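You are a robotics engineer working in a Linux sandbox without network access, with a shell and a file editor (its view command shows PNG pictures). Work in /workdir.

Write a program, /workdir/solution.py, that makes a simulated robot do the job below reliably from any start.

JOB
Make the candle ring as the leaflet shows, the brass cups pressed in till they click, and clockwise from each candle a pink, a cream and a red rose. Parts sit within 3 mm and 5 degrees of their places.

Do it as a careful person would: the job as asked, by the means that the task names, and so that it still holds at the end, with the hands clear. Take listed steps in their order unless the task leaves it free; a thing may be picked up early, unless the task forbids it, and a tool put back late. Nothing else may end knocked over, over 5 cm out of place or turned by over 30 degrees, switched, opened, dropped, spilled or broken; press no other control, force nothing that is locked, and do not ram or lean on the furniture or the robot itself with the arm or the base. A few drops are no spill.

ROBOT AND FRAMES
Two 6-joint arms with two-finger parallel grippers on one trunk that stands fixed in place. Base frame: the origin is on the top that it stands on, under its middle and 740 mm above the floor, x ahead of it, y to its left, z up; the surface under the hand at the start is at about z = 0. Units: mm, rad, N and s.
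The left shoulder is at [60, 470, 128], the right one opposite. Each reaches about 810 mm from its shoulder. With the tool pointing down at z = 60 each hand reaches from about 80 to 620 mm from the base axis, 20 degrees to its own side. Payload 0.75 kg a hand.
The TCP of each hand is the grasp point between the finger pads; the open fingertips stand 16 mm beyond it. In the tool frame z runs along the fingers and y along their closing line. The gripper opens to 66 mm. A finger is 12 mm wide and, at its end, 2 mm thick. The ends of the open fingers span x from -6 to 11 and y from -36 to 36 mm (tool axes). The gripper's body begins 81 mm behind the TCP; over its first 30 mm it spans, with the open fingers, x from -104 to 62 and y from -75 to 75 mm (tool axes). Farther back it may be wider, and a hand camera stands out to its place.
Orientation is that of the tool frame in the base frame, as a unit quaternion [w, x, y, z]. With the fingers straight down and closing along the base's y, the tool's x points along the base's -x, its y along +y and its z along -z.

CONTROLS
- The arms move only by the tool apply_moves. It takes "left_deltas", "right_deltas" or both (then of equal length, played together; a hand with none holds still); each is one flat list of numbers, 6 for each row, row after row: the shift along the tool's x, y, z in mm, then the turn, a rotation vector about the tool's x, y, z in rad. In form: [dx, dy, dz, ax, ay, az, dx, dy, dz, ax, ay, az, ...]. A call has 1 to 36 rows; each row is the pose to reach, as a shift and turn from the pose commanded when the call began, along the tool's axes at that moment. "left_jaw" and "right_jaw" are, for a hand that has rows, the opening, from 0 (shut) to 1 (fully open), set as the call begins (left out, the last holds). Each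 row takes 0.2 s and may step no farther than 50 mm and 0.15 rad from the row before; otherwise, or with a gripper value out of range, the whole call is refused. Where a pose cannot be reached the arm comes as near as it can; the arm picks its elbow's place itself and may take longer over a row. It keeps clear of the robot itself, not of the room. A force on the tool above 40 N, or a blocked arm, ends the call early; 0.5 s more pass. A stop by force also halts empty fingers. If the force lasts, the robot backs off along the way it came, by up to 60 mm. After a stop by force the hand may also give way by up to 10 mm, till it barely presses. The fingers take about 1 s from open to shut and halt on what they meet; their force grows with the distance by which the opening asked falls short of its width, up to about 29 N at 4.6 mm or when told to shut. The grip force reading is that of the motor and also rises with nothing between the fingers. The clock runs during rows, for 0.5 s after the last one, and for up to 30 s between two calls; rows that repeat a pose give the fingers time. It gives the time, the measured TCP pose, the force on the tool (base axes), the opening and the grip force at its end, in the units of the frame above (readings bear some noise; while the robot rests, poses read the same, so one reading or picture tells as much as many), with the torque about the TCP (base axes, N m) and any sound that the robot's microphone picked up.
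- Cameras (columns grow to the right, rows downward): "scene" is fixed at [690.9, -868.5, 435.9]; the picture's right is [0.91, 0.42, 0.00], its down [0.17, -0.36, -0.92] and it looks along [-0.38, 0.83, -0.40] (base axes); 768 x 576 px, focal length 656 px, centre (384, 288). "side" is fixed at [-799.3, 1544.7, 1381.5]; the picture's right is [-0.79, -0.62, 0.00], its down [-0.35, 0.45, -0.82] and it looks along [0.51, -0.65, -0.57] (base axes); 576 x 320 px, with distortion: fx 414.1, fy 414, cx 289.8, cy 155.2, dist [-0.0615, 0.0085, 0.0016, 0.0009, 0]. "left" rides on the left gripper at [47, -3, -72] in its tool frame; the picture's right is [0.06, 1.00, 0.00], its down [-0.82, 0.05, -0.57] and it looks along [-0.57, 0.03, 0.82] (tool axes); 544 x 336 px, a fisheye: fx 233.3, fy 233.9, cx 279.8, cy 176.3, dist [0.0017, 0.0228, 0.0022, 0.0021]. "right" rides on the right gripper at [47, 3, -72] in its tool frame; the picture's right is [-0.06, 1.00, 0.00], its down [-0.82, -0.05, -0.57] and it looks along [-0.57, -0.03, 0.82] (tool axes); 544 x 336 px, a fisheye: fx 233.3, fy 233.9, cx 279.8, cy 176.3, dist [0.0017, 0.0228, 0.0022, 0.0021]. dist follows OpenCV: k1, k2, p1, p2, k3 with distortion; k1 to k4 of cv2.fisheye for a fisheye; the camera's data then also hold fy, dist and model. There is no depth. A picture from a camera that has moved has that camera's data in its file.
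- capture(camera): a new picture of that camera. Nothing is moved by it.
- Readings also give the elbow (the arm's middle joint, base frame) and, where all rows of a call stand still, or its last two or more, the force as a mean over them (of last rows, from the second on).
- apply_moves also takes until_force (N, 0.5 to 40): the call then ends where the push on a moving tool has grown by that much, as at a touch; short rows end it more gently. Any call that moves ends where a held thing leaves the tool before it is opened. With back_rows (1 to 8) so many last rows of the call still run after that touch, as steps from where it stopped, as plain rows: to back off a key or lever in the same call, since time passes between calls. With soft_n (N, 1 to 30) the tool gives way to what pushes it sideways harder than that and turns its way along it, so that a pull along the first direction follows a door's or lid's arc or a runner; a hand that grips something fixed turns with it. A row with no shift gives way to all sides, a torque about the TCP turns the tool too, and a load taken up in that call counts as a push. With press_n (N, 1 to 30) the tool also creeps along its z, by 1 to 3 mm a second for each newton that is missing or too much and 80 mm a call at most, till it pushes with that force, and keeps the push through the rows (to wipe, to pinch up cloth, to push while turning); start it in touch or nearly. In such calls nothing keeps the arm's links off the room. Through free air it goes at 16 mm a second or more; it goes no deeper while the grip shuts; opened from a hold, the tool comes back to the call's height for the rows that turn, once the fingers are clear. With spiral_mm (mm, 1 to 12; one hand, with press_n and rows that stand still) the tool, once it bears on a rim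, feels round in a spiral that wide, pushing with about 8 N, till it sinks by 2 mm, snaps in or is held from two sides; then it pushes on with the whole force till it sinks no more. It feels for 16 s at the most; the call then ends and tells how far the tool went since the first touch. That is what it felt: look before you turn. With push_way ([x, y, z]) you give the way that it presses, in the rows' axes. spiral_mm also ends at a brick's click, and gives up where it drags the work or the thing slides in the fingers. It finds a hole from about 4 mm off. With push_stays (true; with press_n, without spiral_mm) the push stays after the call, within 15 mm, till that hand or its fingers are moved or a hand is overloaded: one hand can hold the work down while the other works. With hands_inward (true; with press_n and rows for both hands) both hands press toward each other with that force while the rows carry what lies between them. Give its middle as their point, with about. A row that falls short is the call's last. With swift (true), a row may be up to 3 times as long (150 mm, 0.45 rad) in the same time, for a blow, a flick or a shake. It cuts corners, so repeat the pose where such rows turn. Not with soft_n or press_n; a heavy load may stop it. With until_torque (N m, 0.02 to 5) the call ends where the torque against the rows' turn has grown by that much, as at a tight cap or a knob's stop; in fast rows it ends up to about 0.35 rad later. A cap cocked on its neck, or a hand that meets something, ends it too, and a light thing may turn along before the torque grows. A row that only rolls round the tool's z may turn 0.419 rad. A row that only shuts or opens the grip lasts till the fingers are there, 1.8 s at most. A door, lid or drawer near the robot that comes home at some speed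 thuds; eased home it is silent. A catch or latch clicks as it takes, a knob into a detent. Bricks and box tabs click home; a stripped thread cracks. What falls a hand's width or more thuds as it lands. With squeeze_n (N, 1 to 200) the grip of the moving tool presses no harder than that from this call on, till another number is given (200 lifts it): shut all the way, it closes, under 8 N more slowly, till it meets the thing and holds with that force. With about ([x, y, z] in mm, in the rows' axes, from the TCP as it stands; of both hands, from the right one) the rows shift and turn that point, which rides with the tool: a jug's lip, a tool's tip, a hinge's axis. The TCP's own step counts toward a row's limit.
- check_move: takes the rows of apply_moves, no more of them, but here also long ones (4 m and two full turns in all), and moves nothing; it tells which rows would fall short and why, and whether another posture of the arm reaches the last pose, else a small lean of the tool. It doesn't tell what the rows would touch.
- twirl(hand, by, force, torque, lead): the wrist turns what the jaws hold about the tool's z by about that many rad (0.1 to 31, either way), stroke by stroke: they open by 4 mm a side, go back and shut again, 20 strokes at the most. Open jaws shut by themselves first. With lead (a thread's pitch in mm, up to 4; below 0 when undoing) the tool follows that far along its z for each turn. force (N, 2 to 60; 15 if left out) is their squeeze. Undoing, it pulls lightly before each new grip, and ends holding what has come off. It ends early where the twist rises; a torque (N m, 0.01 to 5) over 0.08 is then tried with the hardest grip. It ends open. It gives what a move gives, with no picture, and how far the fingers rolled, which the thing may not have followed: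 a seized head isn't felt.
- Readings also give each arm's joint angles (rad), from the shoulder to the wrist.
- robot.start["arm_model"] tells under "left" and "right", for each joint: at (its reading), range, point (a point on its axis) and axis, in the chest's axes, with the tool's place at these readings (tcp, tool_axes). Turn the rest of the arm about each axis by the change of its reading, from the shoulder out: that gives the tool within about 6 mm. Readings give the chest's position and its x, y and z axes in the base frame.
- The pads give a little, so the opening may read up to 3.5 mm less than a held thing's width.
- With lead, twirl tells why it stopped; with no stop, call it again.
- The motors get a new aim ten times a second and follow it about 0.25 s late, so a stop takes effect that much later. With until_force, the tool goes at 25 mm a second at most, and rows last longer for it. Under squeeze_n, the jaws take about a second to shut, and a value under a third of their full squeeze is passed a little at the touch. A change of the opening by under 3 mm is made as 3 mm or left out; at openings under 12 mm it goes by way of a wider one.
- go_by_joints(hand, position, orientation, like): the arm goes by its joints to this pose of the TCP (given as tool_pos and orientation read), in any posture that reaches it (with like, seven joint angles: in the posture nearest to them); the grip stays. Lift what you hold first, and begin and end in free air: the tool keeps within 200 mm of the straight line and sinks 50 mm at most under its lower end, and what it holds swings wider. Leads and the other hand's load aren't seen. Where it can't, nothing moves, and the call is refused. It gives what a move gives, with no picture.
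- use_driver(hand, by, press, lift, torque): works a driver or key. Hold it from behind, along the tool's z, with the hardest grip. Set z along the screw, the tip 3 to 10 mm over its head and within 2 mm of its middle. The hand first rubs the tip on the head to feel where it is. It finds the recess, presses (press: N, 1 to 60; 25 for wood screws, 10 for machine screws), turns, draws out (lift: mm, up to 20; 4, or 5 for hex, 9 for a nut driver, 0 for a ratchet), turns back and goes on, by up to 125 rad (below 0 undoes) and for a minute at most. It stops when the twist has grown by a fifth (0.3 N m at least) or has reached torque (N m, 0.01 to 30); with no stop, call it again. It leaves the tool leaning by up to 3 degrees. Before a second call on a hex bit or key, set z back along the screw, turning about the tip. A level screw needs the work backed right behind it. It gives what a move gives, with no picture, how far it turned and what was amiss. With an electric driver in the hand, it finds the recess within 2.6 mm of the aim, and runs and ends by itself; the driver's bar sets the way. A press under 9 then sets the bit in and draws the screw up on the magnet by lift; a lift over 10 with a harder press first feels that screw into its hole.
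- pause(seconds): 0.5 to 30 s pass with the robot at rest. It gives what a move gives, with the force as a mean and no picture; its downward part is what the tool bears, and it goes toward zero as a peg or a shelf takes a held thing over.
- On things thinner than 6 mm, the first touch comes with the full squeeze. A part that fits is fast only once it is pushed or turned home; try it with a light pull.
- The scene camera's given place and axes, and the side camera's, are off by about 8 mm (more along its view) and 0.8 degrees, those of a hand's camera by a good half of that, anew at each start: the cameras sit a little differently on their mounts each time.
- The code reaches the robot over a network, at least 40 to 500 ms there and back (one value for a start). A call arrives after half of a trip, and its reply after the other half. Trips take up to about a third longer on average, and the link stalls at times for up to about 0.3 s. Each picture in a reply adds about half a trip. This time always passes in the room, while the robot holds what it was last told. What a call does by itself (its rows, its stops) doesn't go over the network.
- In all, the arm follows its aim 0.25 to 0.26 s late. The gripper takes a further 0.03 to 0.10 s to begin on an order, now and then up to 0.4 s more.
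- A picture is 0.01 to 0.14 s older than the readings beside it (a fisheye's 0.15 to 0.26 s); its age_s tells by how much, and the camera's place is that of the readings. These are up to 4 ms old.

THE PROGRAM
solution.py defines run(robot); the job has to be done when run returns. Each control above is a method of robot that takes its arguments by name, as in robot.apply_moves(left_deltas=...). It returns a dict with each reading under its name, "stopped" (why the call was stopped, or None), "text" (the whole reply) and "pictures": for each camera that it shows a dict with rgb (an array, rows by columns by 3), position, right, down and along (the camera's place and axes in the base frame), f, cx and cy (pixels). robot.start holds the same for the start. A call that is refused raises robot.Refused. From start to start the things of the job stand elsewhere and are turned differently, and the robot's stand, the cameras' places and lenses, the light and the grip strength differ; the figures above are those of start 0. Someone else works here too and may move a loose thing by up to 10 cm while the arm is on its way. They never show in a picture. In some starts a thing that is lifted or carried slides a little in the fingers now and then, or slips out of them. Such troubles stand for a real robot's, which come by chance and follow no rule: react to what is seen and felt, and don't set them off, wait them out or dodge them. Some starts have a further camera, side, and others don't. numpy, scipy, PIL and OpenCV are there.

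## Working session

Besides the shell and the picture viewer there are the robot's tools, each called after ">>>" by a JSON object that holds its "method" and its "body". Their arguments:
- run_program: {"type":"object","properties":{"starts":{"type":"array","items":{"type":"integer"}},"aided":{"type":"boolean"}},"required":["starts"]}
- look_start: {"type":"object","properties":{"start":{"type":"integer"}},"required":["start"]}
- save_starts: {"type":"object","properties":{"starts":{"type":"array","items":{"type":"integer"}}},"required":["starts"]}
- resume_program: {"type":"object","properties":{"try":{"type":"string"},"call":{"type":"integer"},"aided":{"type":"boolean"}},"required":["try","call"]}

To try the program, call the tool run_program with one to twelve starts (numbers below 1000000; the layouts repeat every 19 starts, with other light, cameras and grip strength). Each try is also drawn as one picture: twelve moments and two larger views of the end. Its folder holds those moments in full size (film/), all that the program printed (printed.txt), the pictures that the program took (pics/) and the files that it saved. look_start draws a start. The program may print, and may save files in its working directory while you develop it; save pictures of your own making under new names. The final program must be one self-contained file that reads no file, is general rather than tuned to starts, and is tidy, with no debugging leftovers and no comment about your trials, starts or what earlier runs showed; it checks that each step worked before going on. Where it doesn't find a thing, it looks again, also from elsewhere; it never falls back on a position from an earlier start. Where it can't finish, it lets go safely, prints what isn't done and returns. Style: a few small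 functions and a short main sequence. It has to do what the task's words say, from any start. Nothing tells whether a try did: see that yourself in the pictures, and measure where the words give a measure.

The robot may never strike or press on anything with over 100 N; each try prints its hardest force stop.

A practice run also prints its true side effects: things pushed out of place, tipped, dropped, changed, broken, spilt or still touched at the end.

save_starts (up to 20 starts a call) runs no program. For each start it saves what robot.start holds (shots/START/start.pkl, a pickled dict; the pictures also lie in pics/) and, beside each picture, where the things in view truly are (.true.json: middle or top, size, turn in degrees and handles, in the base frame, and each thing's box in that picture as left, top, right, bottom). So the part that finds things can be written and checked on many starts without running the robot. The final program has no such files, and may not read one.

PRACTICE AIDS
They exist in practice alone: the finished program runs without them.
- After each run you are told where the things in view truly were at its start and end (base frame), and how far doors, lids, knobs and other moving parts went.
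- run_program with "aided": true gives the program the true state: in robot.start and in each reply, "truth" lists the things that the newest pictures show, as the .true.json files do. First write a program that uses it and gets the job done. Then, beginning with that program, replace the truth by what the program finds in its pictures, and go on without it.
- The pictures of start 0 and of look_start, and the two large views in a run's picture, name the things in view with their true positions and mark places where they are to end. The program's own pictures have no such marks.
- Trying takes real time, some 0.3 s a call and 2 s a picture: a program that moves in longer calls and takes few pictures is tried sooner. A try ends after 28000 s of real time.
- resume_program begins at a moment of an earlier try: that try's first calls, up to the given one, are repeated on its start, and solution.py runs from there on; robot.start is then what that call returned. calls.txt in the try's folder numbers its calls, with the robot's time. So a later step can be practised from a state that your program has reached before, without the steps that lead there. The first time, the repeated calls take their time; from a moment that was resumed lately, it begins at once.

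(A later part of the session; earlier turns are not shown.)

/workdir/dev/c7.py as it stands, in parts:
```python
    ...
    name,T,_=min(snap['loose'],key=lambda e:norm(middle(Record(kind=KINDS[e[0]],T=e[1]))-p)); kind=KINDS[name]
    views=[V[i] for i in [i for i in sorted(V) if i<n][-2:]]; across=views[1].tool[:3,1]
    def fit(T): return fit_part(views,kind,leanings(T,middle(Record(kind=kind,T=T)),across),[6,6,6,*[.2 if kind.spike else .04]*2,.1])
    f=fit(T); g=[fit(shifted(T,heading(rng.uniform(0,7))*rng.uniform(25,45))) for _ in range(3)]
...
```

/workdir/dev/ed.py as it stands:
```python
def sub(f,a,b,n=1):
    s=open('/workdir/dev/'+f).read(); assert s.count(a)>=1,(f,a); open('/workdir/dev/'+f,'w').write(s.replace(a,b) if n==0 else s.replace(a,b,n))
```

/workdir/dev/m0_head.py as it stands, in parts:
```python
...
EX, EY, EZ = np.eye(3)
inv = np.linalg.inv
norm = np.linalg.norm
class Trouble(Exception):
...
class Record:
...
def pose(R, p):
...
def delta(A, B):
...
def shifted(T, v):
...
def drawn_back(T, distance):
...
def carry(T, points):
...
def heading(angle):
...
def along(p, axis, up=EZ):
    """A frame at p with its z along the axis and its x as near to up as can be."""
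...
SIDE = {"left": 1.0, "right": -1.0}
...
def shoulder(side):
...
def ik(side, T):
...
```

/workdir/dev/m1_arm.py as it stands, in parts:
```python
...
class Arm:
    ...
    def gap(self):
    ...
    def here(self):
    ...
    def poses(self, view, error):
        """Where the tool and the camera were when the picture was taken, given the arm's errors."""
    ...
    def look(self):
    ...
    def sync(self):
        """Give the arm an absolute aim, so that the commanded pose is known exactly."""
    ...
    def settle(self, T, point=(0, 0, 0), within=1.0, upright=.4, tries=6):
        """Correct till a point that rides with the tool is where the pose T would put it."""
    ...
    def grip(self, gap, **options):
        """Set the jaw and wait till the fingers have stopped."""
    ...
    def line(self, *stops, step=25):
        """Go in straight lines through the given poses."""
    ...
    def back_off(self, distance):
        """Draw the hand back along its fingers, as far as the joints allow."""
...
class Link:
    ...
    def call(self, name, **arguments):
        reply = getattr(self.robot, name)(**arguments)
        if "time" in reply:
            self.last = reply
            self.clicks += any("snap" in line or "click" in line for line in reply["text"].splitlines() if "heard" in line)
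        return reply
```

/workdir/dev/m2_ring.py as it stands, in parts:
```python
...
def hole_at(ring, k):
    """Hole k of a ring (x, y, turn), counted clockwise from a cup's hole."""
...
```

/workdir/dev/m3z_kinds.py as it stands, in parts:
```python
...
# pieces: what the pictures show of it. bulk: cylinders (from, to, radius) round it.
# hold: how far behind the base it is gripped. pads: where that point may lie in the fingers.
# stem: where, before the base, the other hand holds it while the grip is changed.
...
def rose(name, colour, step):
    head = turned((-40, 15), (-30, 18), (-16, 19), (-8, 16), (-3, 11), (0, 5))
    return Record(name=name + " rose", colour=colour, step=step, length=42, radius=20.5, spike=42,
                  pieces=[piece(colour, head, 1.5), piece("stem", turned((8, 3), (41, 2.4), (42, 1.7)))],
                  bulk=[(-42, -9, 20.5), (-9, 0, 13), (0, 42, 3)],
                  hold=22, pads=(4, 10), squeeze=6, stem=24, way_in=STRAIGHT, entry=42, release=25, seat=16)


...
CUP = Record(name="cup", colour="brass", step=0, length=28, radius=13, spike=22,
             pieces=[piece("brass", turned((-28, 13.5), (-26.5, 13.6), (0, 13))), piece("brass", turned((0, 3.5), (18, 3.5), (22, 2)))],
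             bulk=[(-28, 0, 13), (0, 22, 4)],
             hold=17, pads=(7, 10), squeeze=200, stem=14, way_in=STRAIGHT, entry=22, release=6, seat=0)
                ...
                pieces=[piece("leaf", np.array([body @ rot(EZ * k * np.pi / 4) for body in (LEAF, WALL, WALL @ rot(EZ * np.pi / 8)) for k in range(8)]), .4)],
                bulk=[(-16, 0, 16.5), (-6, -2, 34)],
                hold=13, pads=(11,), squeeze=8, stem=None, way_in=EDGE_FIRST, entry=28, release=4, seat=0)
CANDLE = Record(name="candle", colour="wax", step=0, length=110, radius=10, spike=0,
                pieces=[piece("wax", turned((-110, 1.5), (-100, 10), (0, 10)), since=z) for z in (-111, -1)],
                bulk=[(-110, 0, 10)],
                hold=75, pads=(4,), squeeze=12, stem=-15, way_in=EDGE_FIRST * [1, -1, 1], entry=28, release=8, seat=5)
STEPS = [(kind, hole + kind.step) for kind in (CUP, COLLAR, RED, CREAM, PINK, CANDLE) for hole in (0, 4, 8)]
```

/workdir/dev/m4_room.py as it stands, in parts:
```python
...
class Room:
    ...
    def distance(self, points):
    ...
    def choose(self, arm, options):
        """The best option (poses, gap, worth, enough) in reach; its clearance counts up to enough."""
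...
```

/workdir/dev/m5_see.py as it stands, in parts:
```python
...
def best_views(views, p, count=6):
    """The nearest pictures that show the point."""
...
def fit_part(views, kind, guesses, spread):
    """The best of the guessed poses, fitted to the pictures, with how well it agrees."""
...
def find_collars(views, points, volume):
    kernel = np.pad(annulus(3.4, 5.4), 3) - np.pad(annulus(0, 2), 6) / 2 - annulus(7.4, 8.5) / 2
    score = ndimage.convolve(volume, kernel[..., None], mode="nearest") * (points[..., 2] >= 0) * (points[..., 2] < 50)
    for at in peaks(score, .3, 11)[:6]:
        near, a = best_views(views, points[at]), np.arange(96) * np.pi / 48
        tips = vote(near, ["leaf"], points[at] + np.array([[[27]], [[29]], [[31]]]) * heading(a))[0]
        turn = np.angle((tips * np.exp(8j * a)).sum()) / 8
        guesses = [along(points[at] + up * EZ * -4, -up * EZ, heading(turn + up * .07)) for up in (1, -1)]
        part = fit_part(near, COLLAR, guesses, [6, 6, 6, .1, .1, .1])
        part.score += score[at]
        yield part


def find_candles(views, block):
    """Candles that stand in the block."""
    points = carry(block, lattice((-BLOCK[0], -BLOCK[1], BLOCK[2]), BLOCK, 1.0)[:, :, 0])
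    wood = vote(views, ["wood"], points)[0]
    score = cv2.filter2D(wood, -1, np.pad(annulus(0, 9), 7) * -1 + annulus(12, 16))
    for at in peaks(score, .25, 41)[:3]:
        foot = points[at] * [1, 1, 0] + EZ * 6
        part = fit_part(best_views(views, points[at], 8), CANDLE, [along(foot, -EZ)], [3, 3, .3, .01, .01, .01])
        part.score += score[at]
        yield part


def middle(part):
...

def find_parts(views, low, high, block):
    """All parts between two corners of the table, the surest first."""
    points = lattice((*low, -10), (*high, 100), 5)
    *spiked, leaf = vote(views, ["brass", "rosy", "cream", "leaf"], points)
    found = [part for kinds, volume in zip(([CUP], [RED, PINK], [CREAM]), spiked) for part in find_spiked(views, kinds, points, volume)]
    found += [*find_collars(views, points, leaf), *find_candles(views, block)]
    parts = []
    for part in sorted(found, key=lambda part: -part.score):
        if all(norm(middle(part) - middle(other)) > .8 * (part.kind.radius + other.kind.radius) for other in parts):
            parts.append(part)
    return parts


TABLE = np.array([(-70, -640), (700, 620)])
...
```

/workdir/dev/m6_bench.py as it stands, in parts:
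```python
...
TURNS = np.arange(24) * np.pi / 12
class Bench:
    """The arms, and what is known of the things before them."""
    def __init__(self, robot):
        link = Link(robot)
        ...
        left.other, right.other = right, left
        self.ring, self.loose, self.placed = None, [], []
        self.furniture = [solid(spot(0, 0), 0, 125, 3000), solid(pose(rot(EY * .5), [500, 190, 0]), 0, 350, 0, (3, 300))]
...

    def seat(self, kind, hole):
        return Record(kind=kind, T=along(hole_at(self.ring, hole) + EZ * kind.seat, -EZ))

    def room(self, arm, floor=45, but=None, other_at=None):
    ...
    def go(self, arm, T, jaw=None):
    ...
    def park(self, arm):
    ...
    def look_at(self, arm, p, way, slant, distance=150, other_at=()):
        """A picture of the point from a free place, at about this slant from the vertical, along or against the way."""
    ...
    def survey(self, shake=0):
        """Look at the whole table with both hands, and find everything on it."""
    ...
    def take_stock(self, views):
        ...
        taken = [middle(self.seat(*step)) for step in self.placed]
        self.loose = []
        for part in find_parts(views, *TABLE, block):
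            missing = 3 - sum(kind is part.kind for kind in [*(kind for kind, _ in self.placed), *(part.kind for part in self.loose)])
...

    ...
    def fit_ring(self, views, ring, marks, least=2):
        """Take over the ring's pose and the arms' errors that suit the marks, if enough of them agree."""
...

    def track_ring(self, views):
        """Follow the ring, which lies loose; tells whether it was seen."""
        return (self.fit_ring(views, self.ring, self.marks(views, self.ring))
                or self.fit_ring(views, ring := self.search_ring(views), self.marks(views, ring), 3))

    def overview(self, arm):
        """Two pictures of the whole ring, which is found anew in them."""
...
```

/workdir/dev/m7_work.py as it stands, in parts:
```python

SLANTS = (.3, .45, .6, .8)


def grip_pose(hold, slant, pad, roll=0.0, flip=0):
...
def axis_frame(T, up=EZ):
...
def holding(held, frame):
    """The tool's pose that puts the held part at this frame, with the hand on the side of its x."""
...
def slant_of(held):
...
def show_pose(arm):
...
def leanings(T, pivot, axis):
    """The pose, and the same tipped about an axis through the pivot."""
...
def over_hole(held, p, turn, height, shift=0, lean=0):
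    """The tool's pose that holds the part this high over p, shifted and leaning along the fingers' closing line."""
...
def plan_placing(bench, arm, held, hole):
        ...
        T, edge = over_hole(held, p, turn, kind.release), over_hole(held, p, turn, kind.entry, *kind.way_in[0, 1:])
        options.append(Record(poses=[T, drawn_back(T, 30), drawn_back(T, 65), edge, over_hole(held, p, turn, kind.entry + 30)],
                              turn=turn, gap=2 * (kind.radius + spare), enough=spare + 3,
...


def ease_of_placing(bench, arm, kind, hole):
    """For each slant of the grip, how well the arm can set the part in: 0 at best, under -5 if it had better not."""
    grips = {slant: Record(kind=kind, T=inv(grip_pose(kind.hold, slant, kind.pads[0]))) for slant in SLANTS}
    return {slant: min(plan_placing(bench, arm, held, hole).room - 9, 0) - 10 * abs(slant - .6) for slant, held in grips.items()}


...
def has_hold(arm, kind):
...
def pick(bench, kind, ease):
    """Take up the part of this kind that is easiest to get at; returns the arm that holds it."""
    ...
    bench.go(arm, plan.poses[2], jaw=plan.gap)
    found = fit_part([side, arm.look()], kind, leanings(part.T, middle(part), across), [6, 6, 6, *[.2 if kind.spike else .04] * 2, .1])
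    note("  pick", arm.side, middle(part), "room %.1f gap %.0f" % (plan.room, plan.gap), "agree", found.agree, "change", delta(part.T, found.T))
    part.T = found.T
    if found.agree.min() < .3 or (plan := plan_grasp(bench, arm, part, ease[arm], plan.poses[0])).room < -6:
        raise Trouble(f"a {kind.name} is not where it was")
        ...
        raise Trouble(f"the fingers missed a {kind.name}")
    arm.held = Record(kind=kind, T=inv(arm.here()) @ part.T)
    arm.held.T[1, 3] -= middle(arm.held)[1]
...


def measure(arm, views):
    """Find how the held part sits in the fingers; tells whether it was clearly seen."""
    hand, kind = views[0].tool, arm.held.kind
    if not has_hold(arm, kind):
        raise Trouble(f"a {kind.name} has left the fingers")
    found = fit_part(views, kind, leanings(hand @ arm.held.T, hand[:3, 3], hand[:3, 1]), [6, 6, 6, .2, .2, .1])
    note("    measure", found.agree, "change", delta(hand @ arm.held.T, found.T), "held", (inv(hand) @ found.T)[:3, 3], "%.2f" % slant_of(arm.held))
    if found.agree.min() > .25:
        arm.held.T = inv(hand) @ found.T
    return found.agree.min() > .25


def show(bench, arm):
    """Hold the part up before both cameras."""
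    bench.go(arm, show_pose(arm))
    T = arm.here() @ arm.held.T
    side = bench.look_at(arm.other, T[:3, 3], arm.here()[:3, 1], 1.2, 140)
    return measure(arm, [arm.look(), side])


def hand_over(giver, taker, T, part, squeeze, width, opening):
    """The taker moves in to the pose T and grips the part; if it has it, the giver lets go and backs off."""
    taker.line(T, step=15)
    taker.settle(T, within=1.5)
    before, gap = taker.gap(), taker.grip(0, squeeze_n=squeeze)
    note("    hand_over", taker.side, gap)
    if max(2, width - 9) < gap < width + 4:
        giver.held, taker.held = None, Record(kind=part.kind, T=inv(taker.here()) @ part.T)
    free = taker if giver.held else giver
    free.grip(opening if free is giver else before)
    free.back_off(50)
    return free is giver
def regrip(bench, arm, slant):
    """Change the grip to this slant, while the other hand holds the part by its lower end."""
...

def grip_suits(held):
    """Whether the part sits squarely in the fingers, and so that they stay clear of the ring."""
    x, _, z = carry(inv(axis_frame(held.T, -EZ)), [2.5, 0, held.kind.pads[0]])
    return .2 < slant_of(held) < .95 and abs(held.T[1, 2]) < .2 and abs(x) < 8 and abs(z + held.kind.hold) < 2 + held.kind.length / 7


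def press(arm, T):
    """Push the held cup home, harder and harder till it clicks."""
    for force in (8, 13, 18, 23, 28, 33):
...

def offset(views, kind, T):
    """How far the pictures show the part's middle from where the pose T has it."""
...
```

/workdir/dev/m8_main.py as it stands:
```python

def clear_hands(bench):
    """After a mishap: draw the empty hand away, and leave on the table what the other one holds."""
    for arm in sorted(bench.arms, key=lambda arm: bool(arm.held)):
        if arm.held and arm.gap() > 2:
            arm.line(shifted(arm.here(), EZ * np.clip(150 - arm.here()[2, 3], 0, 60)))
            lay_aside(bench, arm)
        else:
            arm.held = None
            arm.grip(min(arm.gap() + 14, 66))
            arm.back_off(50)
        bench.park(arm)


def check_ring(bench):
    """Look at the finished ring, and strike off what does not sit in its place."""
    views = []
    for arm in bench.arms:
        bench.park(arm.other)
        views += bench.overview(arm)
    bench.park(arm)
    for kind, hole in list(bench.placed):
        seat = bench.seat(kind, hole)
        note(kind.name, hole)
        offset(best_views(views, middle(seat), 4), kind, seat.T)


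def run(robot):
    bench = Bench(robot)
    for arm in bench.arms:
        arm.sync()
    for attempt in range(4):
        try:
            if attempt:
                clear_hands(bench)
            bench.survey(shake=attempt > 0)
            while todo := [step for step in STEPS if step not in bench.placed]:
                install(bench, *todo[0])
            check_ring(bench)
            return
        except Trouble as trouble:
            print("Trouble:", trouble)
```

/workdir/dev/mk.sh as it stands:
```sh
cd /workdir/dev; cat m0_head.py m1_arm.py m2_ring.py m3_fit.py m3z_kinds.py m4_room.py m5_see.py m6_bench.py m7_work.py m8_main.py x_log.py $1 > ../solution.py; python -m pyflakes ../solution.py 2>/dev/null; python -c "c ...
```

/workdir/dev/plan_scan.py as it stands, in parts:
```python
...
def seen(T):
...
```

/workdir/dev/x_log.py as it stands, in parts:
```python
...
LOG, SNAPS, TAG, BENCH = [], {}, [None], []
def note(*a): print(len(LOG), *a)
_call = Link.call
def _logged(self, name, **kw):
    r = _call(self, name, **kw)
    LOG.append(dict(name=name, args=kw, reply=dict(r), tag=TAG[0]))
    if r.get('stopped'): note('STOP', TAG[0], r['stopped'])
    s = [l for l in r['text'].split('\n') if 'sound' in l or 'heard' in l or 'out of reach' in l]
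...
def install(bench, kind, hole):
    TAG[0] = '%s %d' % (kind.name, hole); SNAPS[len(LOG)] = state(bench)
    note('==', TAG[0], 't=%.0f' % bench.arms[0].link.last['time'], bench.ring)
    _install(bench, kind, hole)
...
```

View /workdir/v/a.png

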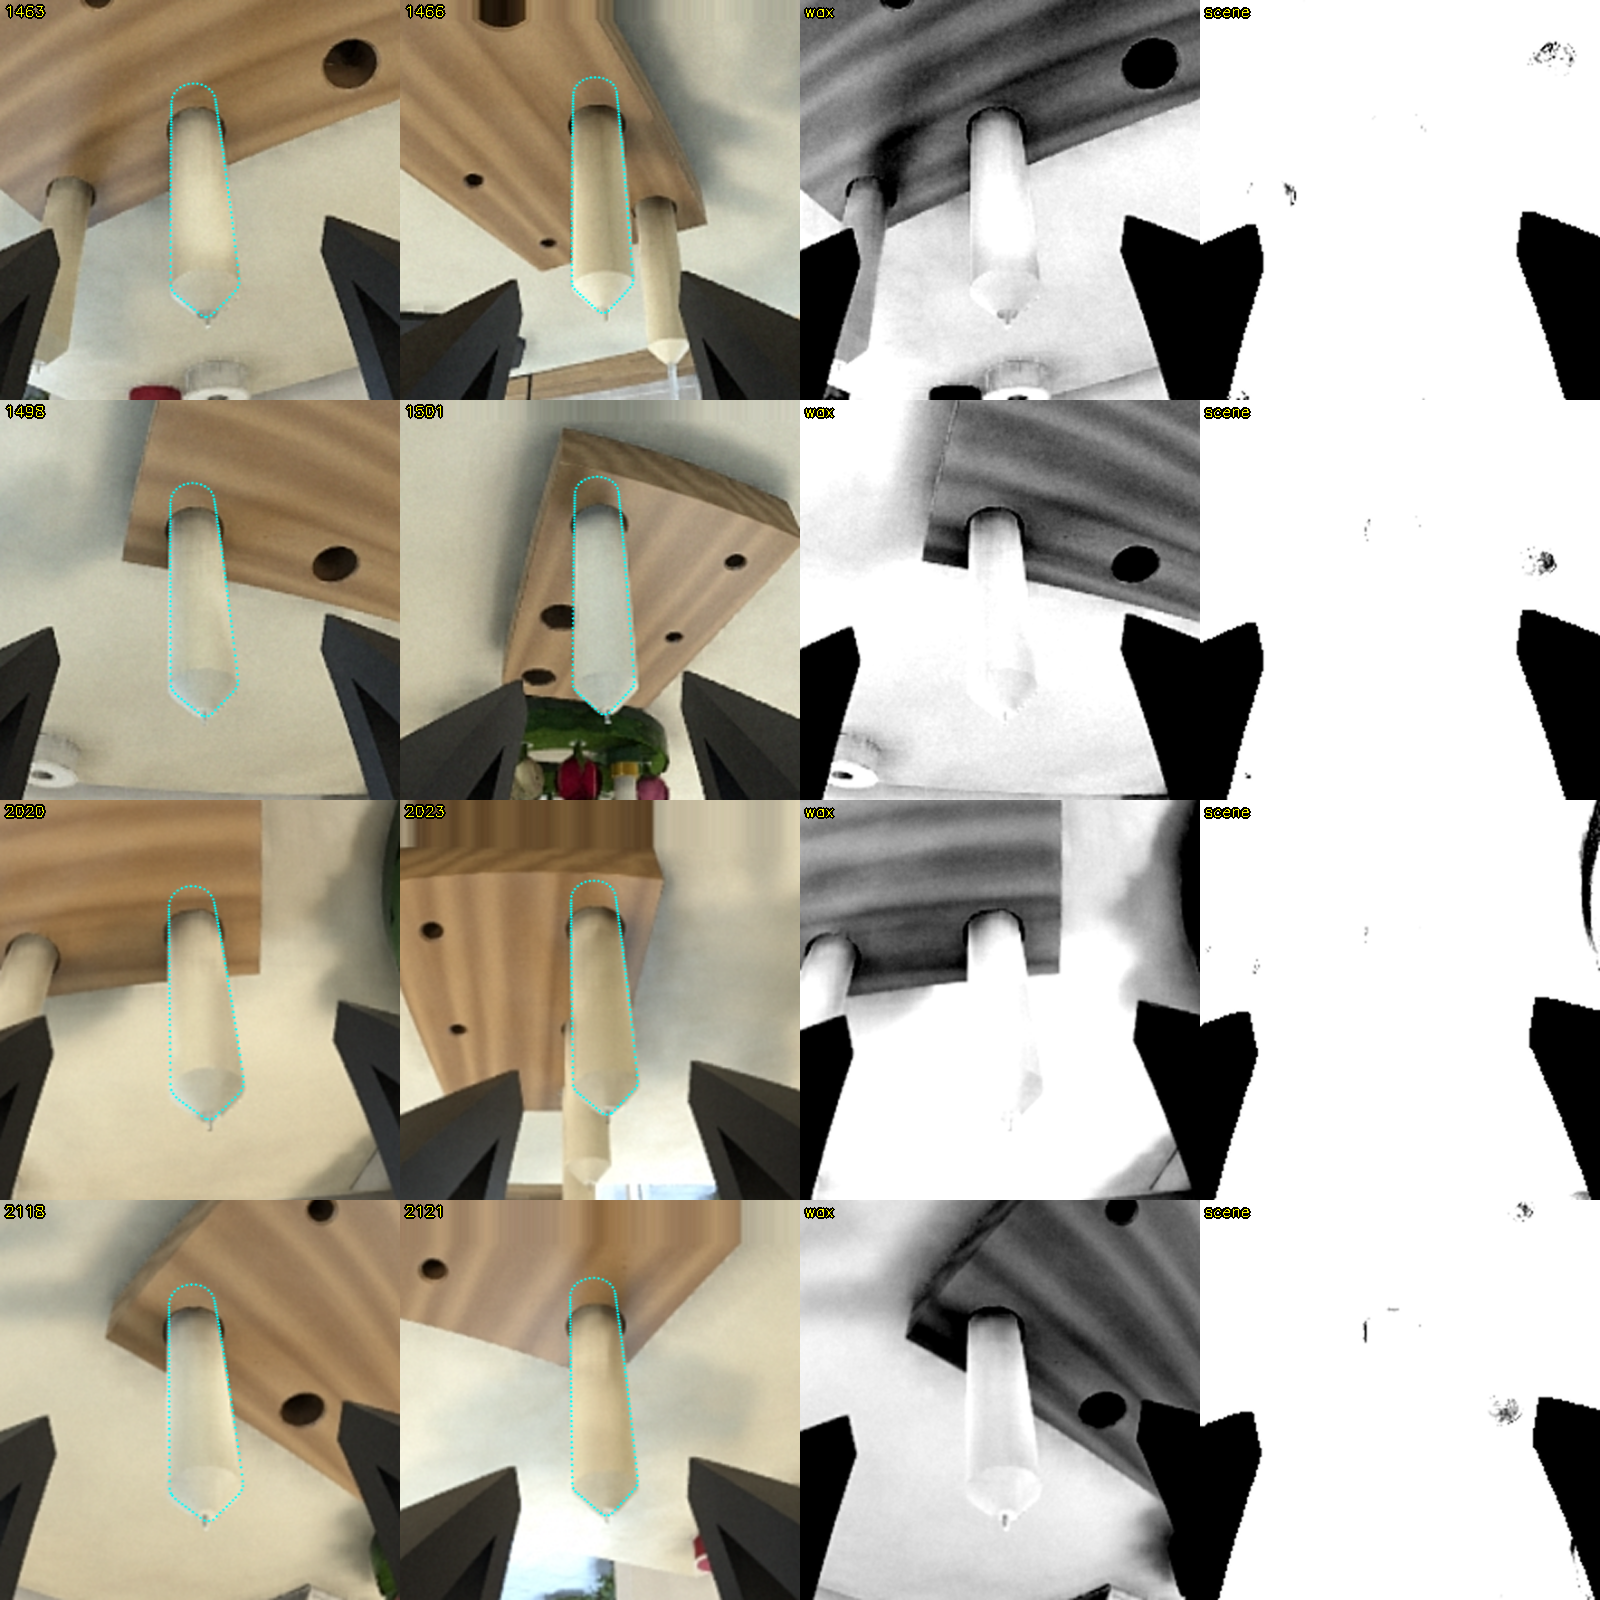

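```bash
cd /workdir/dev; python - <<'E'
from ed import sub
K='m3z_kinds.py'
sub(K,"# hold: how far","# play: how far it may be from where it was seen lying, along and about its axes.\n# hold: how far")
sub(K,"bulk=[(-42, -9, 20.5), (-9, 0, 13), (0, 42, 3)],","bulk=[(-42, -9, 20.5), (-9, 0, 13), (0, 42, 3)], play=[6, 6, 6, .2, .2, .1],")
sub(K,"bulk=[(-28, 0, 13), (0, 22, 4)],","bulk=[(-28, 0, 13), (0, 22, 4)], play=[6, 6, 6, .2, .2, .1],")
sub(K,"bulk=[(-16, 0, 16.5), (-6, -2, 34)],","bulk=[(-16, 0, 16.5), (-6, -2, 34)], play=[6, 6, 6, .04, .04, .1],")
sub(K,"bulk=[(-110, 0, 10)],","bulk=[(-110, 25, 10)], play=[4, 4, .3, .01, .01, .01],")
S='m5_see.py'
sub(S,'''def find_candles(views, block):
    """Candles that stand in the block."""
''','''def find_candles(views, block, known):
    """Candles that stand in the block, or where they were left."""
''')
sub(S,'''[along(foot, -EZ)], [3, 3, .3, .01, .01, .01])
        part.score += score[at]
        yield part
''','''[along(foot, -EZ)], CANDLE.play)
        part.score += score[at]
        yield part
    for part in known:
        if part.kind is CANDLE:
            yield fit_part(best_views(views, middle(part), 8), CANDLE, [part.T], CANDLE.play)
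''')
sub(S,"def find_parts(views, low, high, block):","def find_parts(views, low, high, block, known=()):")
sub(S,"*find_candles(views, block)]","*find_candles(views, block, known)]")
sub(S,"(points[..., 2] < 50)","(points[..., 2] < 75)")
B='m6_bench.py'
sub(B,'''        self.loose = []
        for part in find_parts(views, *TABLE, block):''','''        found, self.loose = find_parts(views, *TABLE, block, self.loose), []
        for part in found:''')
sub(B,'''    def track_ring(self, views):
        """Follow the ring, which lies loose; tells whether it was seen."""
        return (self.fit_ring(views, self.ring, self.marks(views, self.ring))
''','''    def track_ring(self, views, hole=None):
        """Follow the ring, which lies loose; tells whether two of its holes, or the one that matters, were seen."""
        marks = self.marks(views, self.ring)
        return (self.fit_ring(views, self.ring, marks, 2 - any(k == hole for _, k, _ in marks))
''')
sub(B,"self.ring, self.loose, self.placed = None, [], []","self.ring, self.loose, self.placed, self.failures = None, [], [], []")
A='m1_arm.py'
sub(A,'''        reply = getattr(self.robot, name)(**arguments)
''','''        try:
            reply = getattr(self.robot, name)(**arguments)
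        except self.robot.Refused as refusal:
            raise Trouble(f"refused: {refusal}")
''')
W='m7_work.py'
sub(W,"SLANTS = (.3, .45, .6, .8)\n","SLANTS = (.3, .45, .6, .8)\nHOVER = 55\n")
sub(W,"kind.entry + 30","kind.entry + HOVER",0)
sub(W,'''    return {slant: min(plan_placing(bench, arm, held, hole).room - 9, 0) - 10 * abs(slant - .6) for slant, held in grips.items()}''',
'''    doubt = 4 * bench.failures.count((arm, kind, hole))
    return {slant: min(plan_placing(bench, arm, held, hole).room - 9, 0) - 10 * abs(slant - .6) - doubt for slant, held in grips.items()}''')
sub(W,'''kind, leanings(part.T, middle(part), across), [6, 6, 6, *[.2 if kind.spike else .04] * 2, .1])
    note("  pick", arm.side, middle(part), "room %.1f gap %.0f" % (plan.room, plan.gap), "agree", found.agree,''','''kind, leanings(part.T, middle(part), across) if kind.spike else [part.T], kind.play)
    note("  pick", arm.side, middle(part), "room %.1f gap %.0f" % (plan.room, plan.gap), "shown", found.shown,''')
sub(W,"if found.agree.min() < .3 or (plan","if found.shown.mean() < .33 or (plan")
sub(W,"arm.held = Record(kind=kind, T=inv(arm.here()) @ part.T)","arm.held = Record(kind=kind, T=inv(arm.here()) @ part.T, views=[])")
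sub(W,"Record(kind=part.kind, T=inv(taker.here()) @ part.T)","Record(kind=part.kind, T=inv(taker.here()) @ part.T, views=[])")
s=open(W).read()
a=s.index("def measure("); b=s.index("def hand_over(")
s=s[:a]+'''def measure(arm, views):
    """Find how the held part sits in the fingers; tells whether it was clearly seen, and as in its earlier pictures."""
    held, kind, hand, spread = arm.held, arm.held.kind, views[0].tool, [6, 6, 6, .2, .2, .1]
    if not has_hold(arm, kind):
        raise Trouble(f"a {kind.name} has left the fingers")
    T = hand @ held.T
    slid = [T @ pose(np.eye(3), EZ * far) for far in np.arange(9, .36 * kind.length, 9)]
    found = fit_part(views, kind, [*leanings(T, hand[:3, 3], hand[:3, 1]), *slid], spread)
    note("    measure", found.agree, "change", delta(T, found.T), "held", (inv(hand) @ found.T)[:3, 3], "%.2f" % slant_of(held))
    least = max(found.agree.mean() - .2, .35)
    if held.views:
        for view, place in held.views:
            view.T = hand @ place
        found = fit_part(views + [view for view, _ in held.views], kind, [T], spread)
        note("    joint", found.agree, "change", delta(T, found.T))
    if clear := found.agree[:2].mean() > least and found.agree.min() > .15:
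        held.T = inv(hand) @ found.T
    return clear


def show(bench, arm):
    """Hold the part up before both cameras."""
    bench.go(arm, show_pose(arm))
    side = bench.look_at(arm.other, carry(arm.here(), arm.held.T[:3, 3]), arm.here()[:3, 1], 1.2, 140)
    views, arm.held.views = [arm.look(), side], []
    if measure(arm, views):
        arm.held.views = [(view, inv(views[0].tool) @ view.T) for view in views]
    return bool(arm.held.views)


'''+s[b:]
a=s.index("def grip_suits("); b=s.index("def press(")
s=s[:a]+'''def grip_suits(held):
    """Whether the part sits squarely in the fingers, and so that they stay clear of the ring."""
    kind = held.kind
    x, _, z = carry(inv(axis_frame(held.T, -EZ)), [2.5, 0, kind.pads[0]])
    return .2 < slant_of(held) < .95 and abs(held.T[1, 2]) < .2 and abs(x) < 8 and kind.hold - 2 - kind.length / 7 < -z < kind.length + 2


'''+s[b:]
a=s.index("def offset(")
s=s[:a]+'''def lies_at(views, kind, T, within):
    """Whether the pictures show the part at the pose T."""
    found = fit_part(views, kind, [T], [4, 4, 4 if kind is not CANDLE else 2, .08, .08, .3])
    off = middle(found) - middle(Record(kind=kind, T=T))
    note("    offset", found.shown, off, found.T[:2, 2])
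    return found.shown.max() > .3 and norm(off) < within


def insert(bench, arm, hole, plan, nudge):
    """Set the held part into its hole under the other hand's camera; tells whether it went in."""
    held, kind, other, p = arm.held, arm.held.kind, arm.other, hole_at(bench.ring, hole)

    def above(*station):
        return over_hole(held, hole_at(bench.ring, hole) + nudge, plan.turn, *station)

    def watch():
        return bench.look_at(other, p + EZ * (kind.entry - kind.spike + HOVER / 2), plan.poses[0][:3, 1], .85, other_at=plan.poses)

    if not (in_sight := bench.track_ring([watch()], hole)):
        bench.overview(other)
        watch()
    if norm(hole_at(bench.ring, hole) - p) > 8:
        return False
    bench.go(arm, above(kind.entry + HOVER))
    views = [arm.look(), other.look()]
    if bench.track_ring(views, hole) < in_sight or norm(hole_at(bench.ring, hole) - p) > 10 or not (measure(arm, views) and grip_suits(held)):
        return False
    first, *way_in = [above(*station) for station in kind.way_in + [kind.entry, 0, 0]]
    arm.line(first, step=12)
    arm.settle(first, carry(held.T, EZ * kind.spike), .6)
    arm.link.clicks, held.views = 0, []
    for stops, slack in ((way_in, 5.5), ([above(kind.release)], 12 if kind is CUP else 8)):
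        arm.line(*stops, step=3)
        lag = (arm.here() @ held.T - stops[-1] @ held.T)[:3, 3]
        note("    lag", lag)
        if lag[2] > slack:
            break
    else:
        if press(arm, above(0)) if kind is CUP else lies_at([arm.look(), other.look()], kind, above(kind.release) @ held.T, 6):
            arm.grip(plan.gap)
            arm.held = None
            arm.back_off(60)
            return True
    arm.line(above(kind.entry + HOVER), step=8)
    return False


def lay_aside(bench, arm):
    """Leave the held part on a free spot of the table that both arms reach."""
    bench.park(arm.other)
    kind, options, things = arm.held.kind, [], bench.room(arm, -200)
    for x, y in product(np.arange(90, 520, 25), np.arange(-300, 301, 25)):
        worth = min(things.distance(np.array([x, y, 15])), 70) - max(norm(shoulder(side) - [x, y, 0]) for side in SIDE) / 6
        for turn, upright in product(TURNS[::2], [False] * bool(kind.stem) + [True] * (not kind.spike)):
            lying = along([x, y, kind.radius + 2], heading(turn)) @ pose(np.eye(3), EZ * (kind.length - kind.spike) / 2)
            T = holding(arm.held, along([x, y, 1], -EZ, heading(turn)) if upright else lying)
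            options.append(Record(poses=[T, shifted(T, EZ * 75), drawn_back(T, 65)], gap=2 * kind.radius + 18, enough=10,
                                  worth=worth + 50 * upright - norm(ik(arm.side, T)[3::2])))
    plan = bench.room(arm, -4).choose(arm, options)
    if plan.room < -5:
        raise Trouble(f"there is no place for a {kind.name}")
    bench.go(arm, plan.poses[1])
    arm.line(plan.poses[0], step=12)
    arm.settle(plan.poses[0], within=2, upright=1)
    arm.grip(plan.gap)
    bench.loose.append(Record(kind=kind, T=arm.here() @ arm.held.T, score=1))
    note("  put down", middle(bench.loose[-1]))
    arm.held = None
    arm.line(plan.poses[2])


def check_seat(bench, arm, kind, hole, views):
    """Strike a part off that neither these pictures nor two closer ones show in its seat."""
    if not lies_at(views, kind, bench.seat(kind, hole).T, 5):
        bench.park(arm.other)
        views = [bench.look_at(arm, middle(bench.seat(kind, hole)), way, .6) for way in (EX, EY)]
        bench.track_ring(views, hole)
        if not lies_at(views, kind, bench.seat(kind, hole).T, 7):
            bench.placed.remove((kind, hole))
            bench.loose.append(bench.seat(kind, hole))
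            raise Trouble(f"a {kind.name} does not sit in its place")


def install(bench, kind, hole):
    """Fetch a part and set it in; if this arm can't do that, lay it where the other one can take it."""
    ease = {arm: ease_of_placing(bench, arm, kind, hole) for arm in bench.arms}
    note("  ease", *[np.array([*e.values()]) for e in ease.values()])
    arm, regrips = pick(bench, kind, ease), 0
    for attempt in range(7 if max(ease[arm].values()) > min(-5, max(ease[arm.other].values()) - 3) else 0):
        if (kind.spike or kind.stem and attempt > 1) and not show(bench, arm):
            continue
        plan = plan_placing(bench, arm, arm.held, hole)
        if not grip_suits(arm.held) or plan.room < (0 if kind.stem and not regrips else -4):
            if not kind.stem or regrips > 1:
                break
            regrip(bench, arm, max(ease[arm], key=ease[arm].get))
            regrips += 1
        elif insert(bench, arm, hole, plan, bench.random.normal(size=3) * [.4, .4, 0] * max(attempt - regrips - 1, 0)):
            bench.placed.append((kind, hole))
            views = [arm.look(), arm.other.look()]
            bench.track_ring(views, hole)
            if kind is not CUP:
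                check_seat(bench, arm, kind, hole, views)
            return
    bench.failures.append((arm, kind, hole))
    lay_aside(bench, arm)
'''
open(W,'w').write(s)
open('m8_main.py','w').write('''

def clear_hands(bench):
    """Draw an empty hand away, and leave on the table what a hand still holds."""
    for arm in sorted(bench.arms, key=lambda arm: bool(arm.held)):
        if arm.held and arm.gap() > 2:
            arm.line(shifted(arm.here(), EZ * np.clip(150 - arm.here()[2, 3], 0, 60)))
            lay_aside(bench, arm)
        elif arm.gap() < 62:
            arm.held = None
            arm.grip(min(arm.gap() + 14, 66))
            arm.back_off(50)
        bench.park(arm)


def check_ring(bench):
    """Look over the roses and candles of the finished ring with both hands."""
    views = []
    for arm in bench.arms:
        bench.park(arm.other)
        views += bench.overview(arm)
    for kind, hole in STEPS[6:]:
        note(kind.name, hole)
        check_seat(bench, arm, kind, hole, best_views(views, middle(bench.seat(kind, hole)), 4))


def steps_left(bench):
    return [step for step in STEPS if step not in bench.placed]


def make_ring(bench, attempt):
    clear_hands(bench)
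    bench.survey(shake=attempt > 0)
    while steps_left(bench) and len(bench.failures) < 16:
        install(bench, *steps_left(bench)[0])
    if not steps_left(bench):
        check_ring(bench)


def succeeds(action, *arguments):
    try:
        action(*arguments)
        return True
    except (Trouble, ValueError, cv2.error) as trouble:
        print("Trouble:", trouble)
        if not isinstance(trouble, Trouble): note(traceback.format_exc())
        return False


def run(robot):
    bench = Bench(robot)
    for arm in bench.arms:
        arm.sync()
    any(succeeds(make_ring, bench, attempt) for attempt in range(7))
    any(succeeds(clear_hands, bench) for _ in range(3))
    for kind, hole in steps_left(bench):
        print(f"Not done: the {kind.name} in hole {hole}")
''')
X='x_log.py'
sub(X,"LOG.append(dict(name=name, args=kw, reply=dict(r), tag=TAG[0]))","""LOG.append(dict(name=name, args=kw, reply=dict(r), tag=TAG[0]))
    if name == 'capture': LOG[-1]['reply']['pictures'] = {k: dict(p, rgb=None) for k, p in r['pictures'].items()}""")
sub(X,"note('==', TAG[0], 't=%.0f' % bench.arms[0].link.last['time'], bench.ring)","note('==', TAG[0], 't=%.0f cpu=%.0f wall=%.0f' % (bench.arms[0].link.last['time'], _t.process_time(), _t.time() - T0), bench.ring)")
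sub(X,"def note(*a)","T0 = _t.time()\ndef note(*a)")
sub('c7.py',"leanings(T,middle(Record(kind=kind,T=T)),across),[6,6,6,*[.2 if kind.spike else .04]*2,.1])","leanings(T,middle(Record(kind=kind,T=T)),across) if kind.spike else [T],kind.play)")
sub('c7.py',"    views=[V[i]","    if len(sys.argv)>2 and sys.argv[2] not in name: continue\n    views=[V[i]")
E
sh mk.sh; (OMP_NUM_THREADS=1 python c7.py 019_start0 candle & OMP_NUM_THREADS=1 python c7.py 019_start1 candle; wait); (OMP_NUM_THREADS=1 python evalsee.py 0 1 2 3 4 5 6 7 8 9 & OMP_NUM_THREADS=1 python evalsee.py 10 11 12 13 14 15 16 17 18; wait) | sed 's/rack.*leaflet ([^)]*)//'
```

```text
2024 cand agree [0.34 0.33] shown [0.55 0.62] move 0.3 | off [0.05 0.37 0.07] [0.17 0.37 0.08]
2083 cand agree [0.39 0.37] shown [0.59 0.71] move 0.4 | off [0.12 0.11 0.12] [0.13 0.13 0.17]
2122 cand agree [0.3  0.32] shown [0.52 0.6 ] move 0.5 | off [0.21 0.29 0.09] [0.22 0.29 0.24]
1390 cand agree [0.37 0.53] shown [0.62 0.73] move 0.6 | off [0.05 0.09 0.07] [0.24 0.25 0.19]
1467 cand agree [0.41 0.39] shown [0.49 0.65] move 0.4 | off [0.17 0.14 0.36] [0.27 0.2  0.44]
1502 cand agree [0.35 0.56] shown [0.57 0.83] move 0.8 | off [0.26 0.38 0.19] [0.37 0.41 0.22]
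1636 cand agree [0.38 0.62] shown [0.56 0.79] move 0.4 | off [0.06 0.35 0.09] [0.27 0.46 0.2 ]
plate white 0.93452984
plate wood 0.51282984
plate white 0.49955758
10  | cup  1.34 1.27 1.27 | coll  1.54 1.48 1.43 | cand  1.00 1.00 0.99 | red   1.47 1.43 1.13 | crea  1.20 1.13 1.11 | pink  1.47 1.42 1.15 0.74(53mm)
plate white 0.7519987
plate wood 0.48834905
plate white 0.4788217
0  | cup  1.29 1.28 1.26 | coll  1.44 1.44 1.42 | cand  1.07 0.96 0.95 | red   1.54 1.42 1.41 | crea  1.27 1.02 0.93 | pink  1.52 1.49 1.13 0.58(766mm)
plate white 0.82293034
plate wood 0.4606693
plate white 0.49998596
1  | cup  1.28 1.26 1.18 | coll  1.47 1.45 1.40 | cand  1.00 0.99 0.88 | red   1.52 1.47 1.15 | crea  1.35 1.10 1.05 | pink  1.49 1.37 1.14 0.53(696mm)
plate white 0.9047159
plate wood 0.45921946
plate white 0.5353281
11  | cup  1.38 1.26 1.24 | coll  1.47 1.37 1.36 | cand  1.13 1.02 0.95 | red   1.43 1.41 1.33 | crea  1.15 1.14 0.98 | pink  1.55 1.54 1.26 0.53(671mm)
plate white 1.000964
plate wood 0.48995003
plate white 0.49461323
2  | cup  1.26 1.23 1.16 | coll  1.44 1.42 1.40 | cand  1.04 0.93 0.92 | red   1.46 1.42 1.41 | crea  1.28 1.14 0.96 | pink  1.50 1.48 1.40 0.52(702mm)
plate white 0.93021685
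plate wood 0.49847344
plate white 0.54348534
12  | cup  1.29 1.28 1.25 | coll  1.49 1.44 1.40 | cand  1.08 1.05 1.01 | red   1.43 1.42 1.37 | crea  1.42 1.33 1.06 0.44(658mm) | pink  1.48 1.45 1.42 0.55(481mm)
plate white 0.97068745
plate wood 0.4556398
plate white 0.4987271
13  | cup  1.35 1.32 1.32 | coll  1.46 1.39 1.39 | cand  0.99 0.92 0.83 | red   1.40 1.38 1.26 | crea  1.26 1.26 1.19 | pink  1.49 1.46 1.46 0.52(675mm)
plate white 0.60539424
plate wood 0.5445194
plate white 0.4855051
3  | cup  1.36 1.32 1.29 | coll  1.42 1.40 1.34 | cand  0.99 0.90 0.89 | red   1.45 1.43 1.35 | crea  1.26 1.14 0.99 0.90(48mm) | pink  1.51 1.44 1.17 0.65(728mm)
plate white 0.8862751
plate wood 0.50702673
plate white 0.5098765
14  | cup  1.30 1.28 1.26 | coll  1.43 1.36 1.25 | cand  1.03 0.96 0.91 | red   1.41 1.13 1.10 | crea  1.22 1.16 1.03 | pink  1.54 1.52 1.49 0.60(765mm)
plate white 1.0145106
plate wood 0.46114254
plate white 0.4821427
4  | cup  1.31 1.26 1.21 | coll  1.48 1.43 1.42 | cand  1.06 1.01 0.90 | red   1.46 1.37 1.35 | crea  1.17 1.15 1.14 0.64(42mm) | pink  1.43 1.40 1.39 0.54(756mm)
plate white 0.78369045
plate wood 0.48046514
plate white 0.47163457
15  | cup  1.34 1.34 1.30 | coll  1.32 1.32 1.19 | cand  1.12 1.02 0.99 | red   1.46 1.45 1.42 | crea  1.28 1.23 1.09 | pink  1.46 1.46 1.44 0.52(731mm)
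plate white 1.0935298
plate wood 0.42115438
plate white 0.54818803
5  | cup  1.39 1.28 1.25 | coll  1.41 1.40 1.40 | cand  1.04 0.97 0.86 | red   1.53 1.36 1.16 | crea  1.40 1.39 1.28 0.38(206mm) | pink  1.52 1.51 1.48 0.54(713mm)
plate white 0.9969351
plate wood 0.516464
plate white 0.5405093
16  | cup  1.33 1.26 1.17 | coll  1.42 1.38 1.18 | cand  1.09 1.08 1.04 | red   1.47 1.40 1.20 | crea  1.37 1.25 0.81 | pink  1.48 1.45 1.16 0.54(762mm)
plate white 1.0933548
plate wood 0.4764009
plate white 0.51761705
6  | cup  1.35 1.22 1.20 | coll  1.54 1.47 1.43 | cand  0.97 0.97 0.94 | red   1.48 1.43 1.14 | crea  1.41 1.31 1.29 | pink  1.52 1.48 1.46 0.58(682mm)
plate white 0.8589361
plate wood 0.48147008
plate white 0.493744
17  | cup  1.39 1.33 1.31 | coll  1.45 1.36 1.05 | cand  1.02 1.00 0.89 | red   1.44 1.43 1.12 | crea  1.24 1.22 1.20 | pink  1.53 1.50 1.44 0.62(753mm)
plate white 1.0322591
plate wood 0.46703994
plate white 0.52189356
7  | cup  1.35 1.33 1.30 | coll  1.47 1.41 1.26 | cand  1.03 0.99 0.88 | red   1.31 1.16(13mm) 1.15 | crea  1.33 1.18 1.00 | pink  1.36 1.35 1.21 0.58(740mm)
plate white 0.6989148
plate wood 0.3022911
plate white 0.48826534
18  | cup  1.25 1.09 0.75 | coll  1.56 1.38 1.26 | cand  1.19 0.87 0.74 | red   1.42 1.29 1.29 | crea  1.17 1.10 1.02 | pink  1.51 1.41 1.29
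plate white 1.1334662
plate wood 0.47864696
plate white 0.5465526
8  | cup  1.29 1.26 1.25 | coll  1.54 1.49 1.41 | cand  1.04 0.98 0.97 | red   1.46 1.46 1.43 | crea  1.40 1.35 1.23 | pink  1.52 1.47 1.47 0.54(733mm)
plate white 1.0234098
plate wood 0.4579811
plate white 0.5085064
9  | cup  1.38 1.34 1.34 | coll  1.53 1.47 1.37 | cand  1.02 1.01 0.96 | red   1.49 1.36 1.14 | crea  1.28 1.23 1.18 | pink  1.56 1.53 1.49 0.54(743mm)
```

```bash
cd /workdir/dev; python - <<'E'
from ed import sub
sub('m7_work.py',"if found.shown.mean() < .33 or (plan","if found.shown.mean() < min(.35 * part.score, .45) or (plan")
sub('m6_bench.py',"+ EZ * kind.seat, -EZ))","+ EZ * kind.seat, -EZ), score=1)")
E
sh mk.sh
nohup sh -c 'while true; do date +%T; free -m | sed -n 2p; ps -eo pcpu,rss,etimes,args --sort=-rss | head -8 | cut -c1-120; sleep 120; done' > /tmp/mon.txt 2>&1 &
```

```text
(no output)
```

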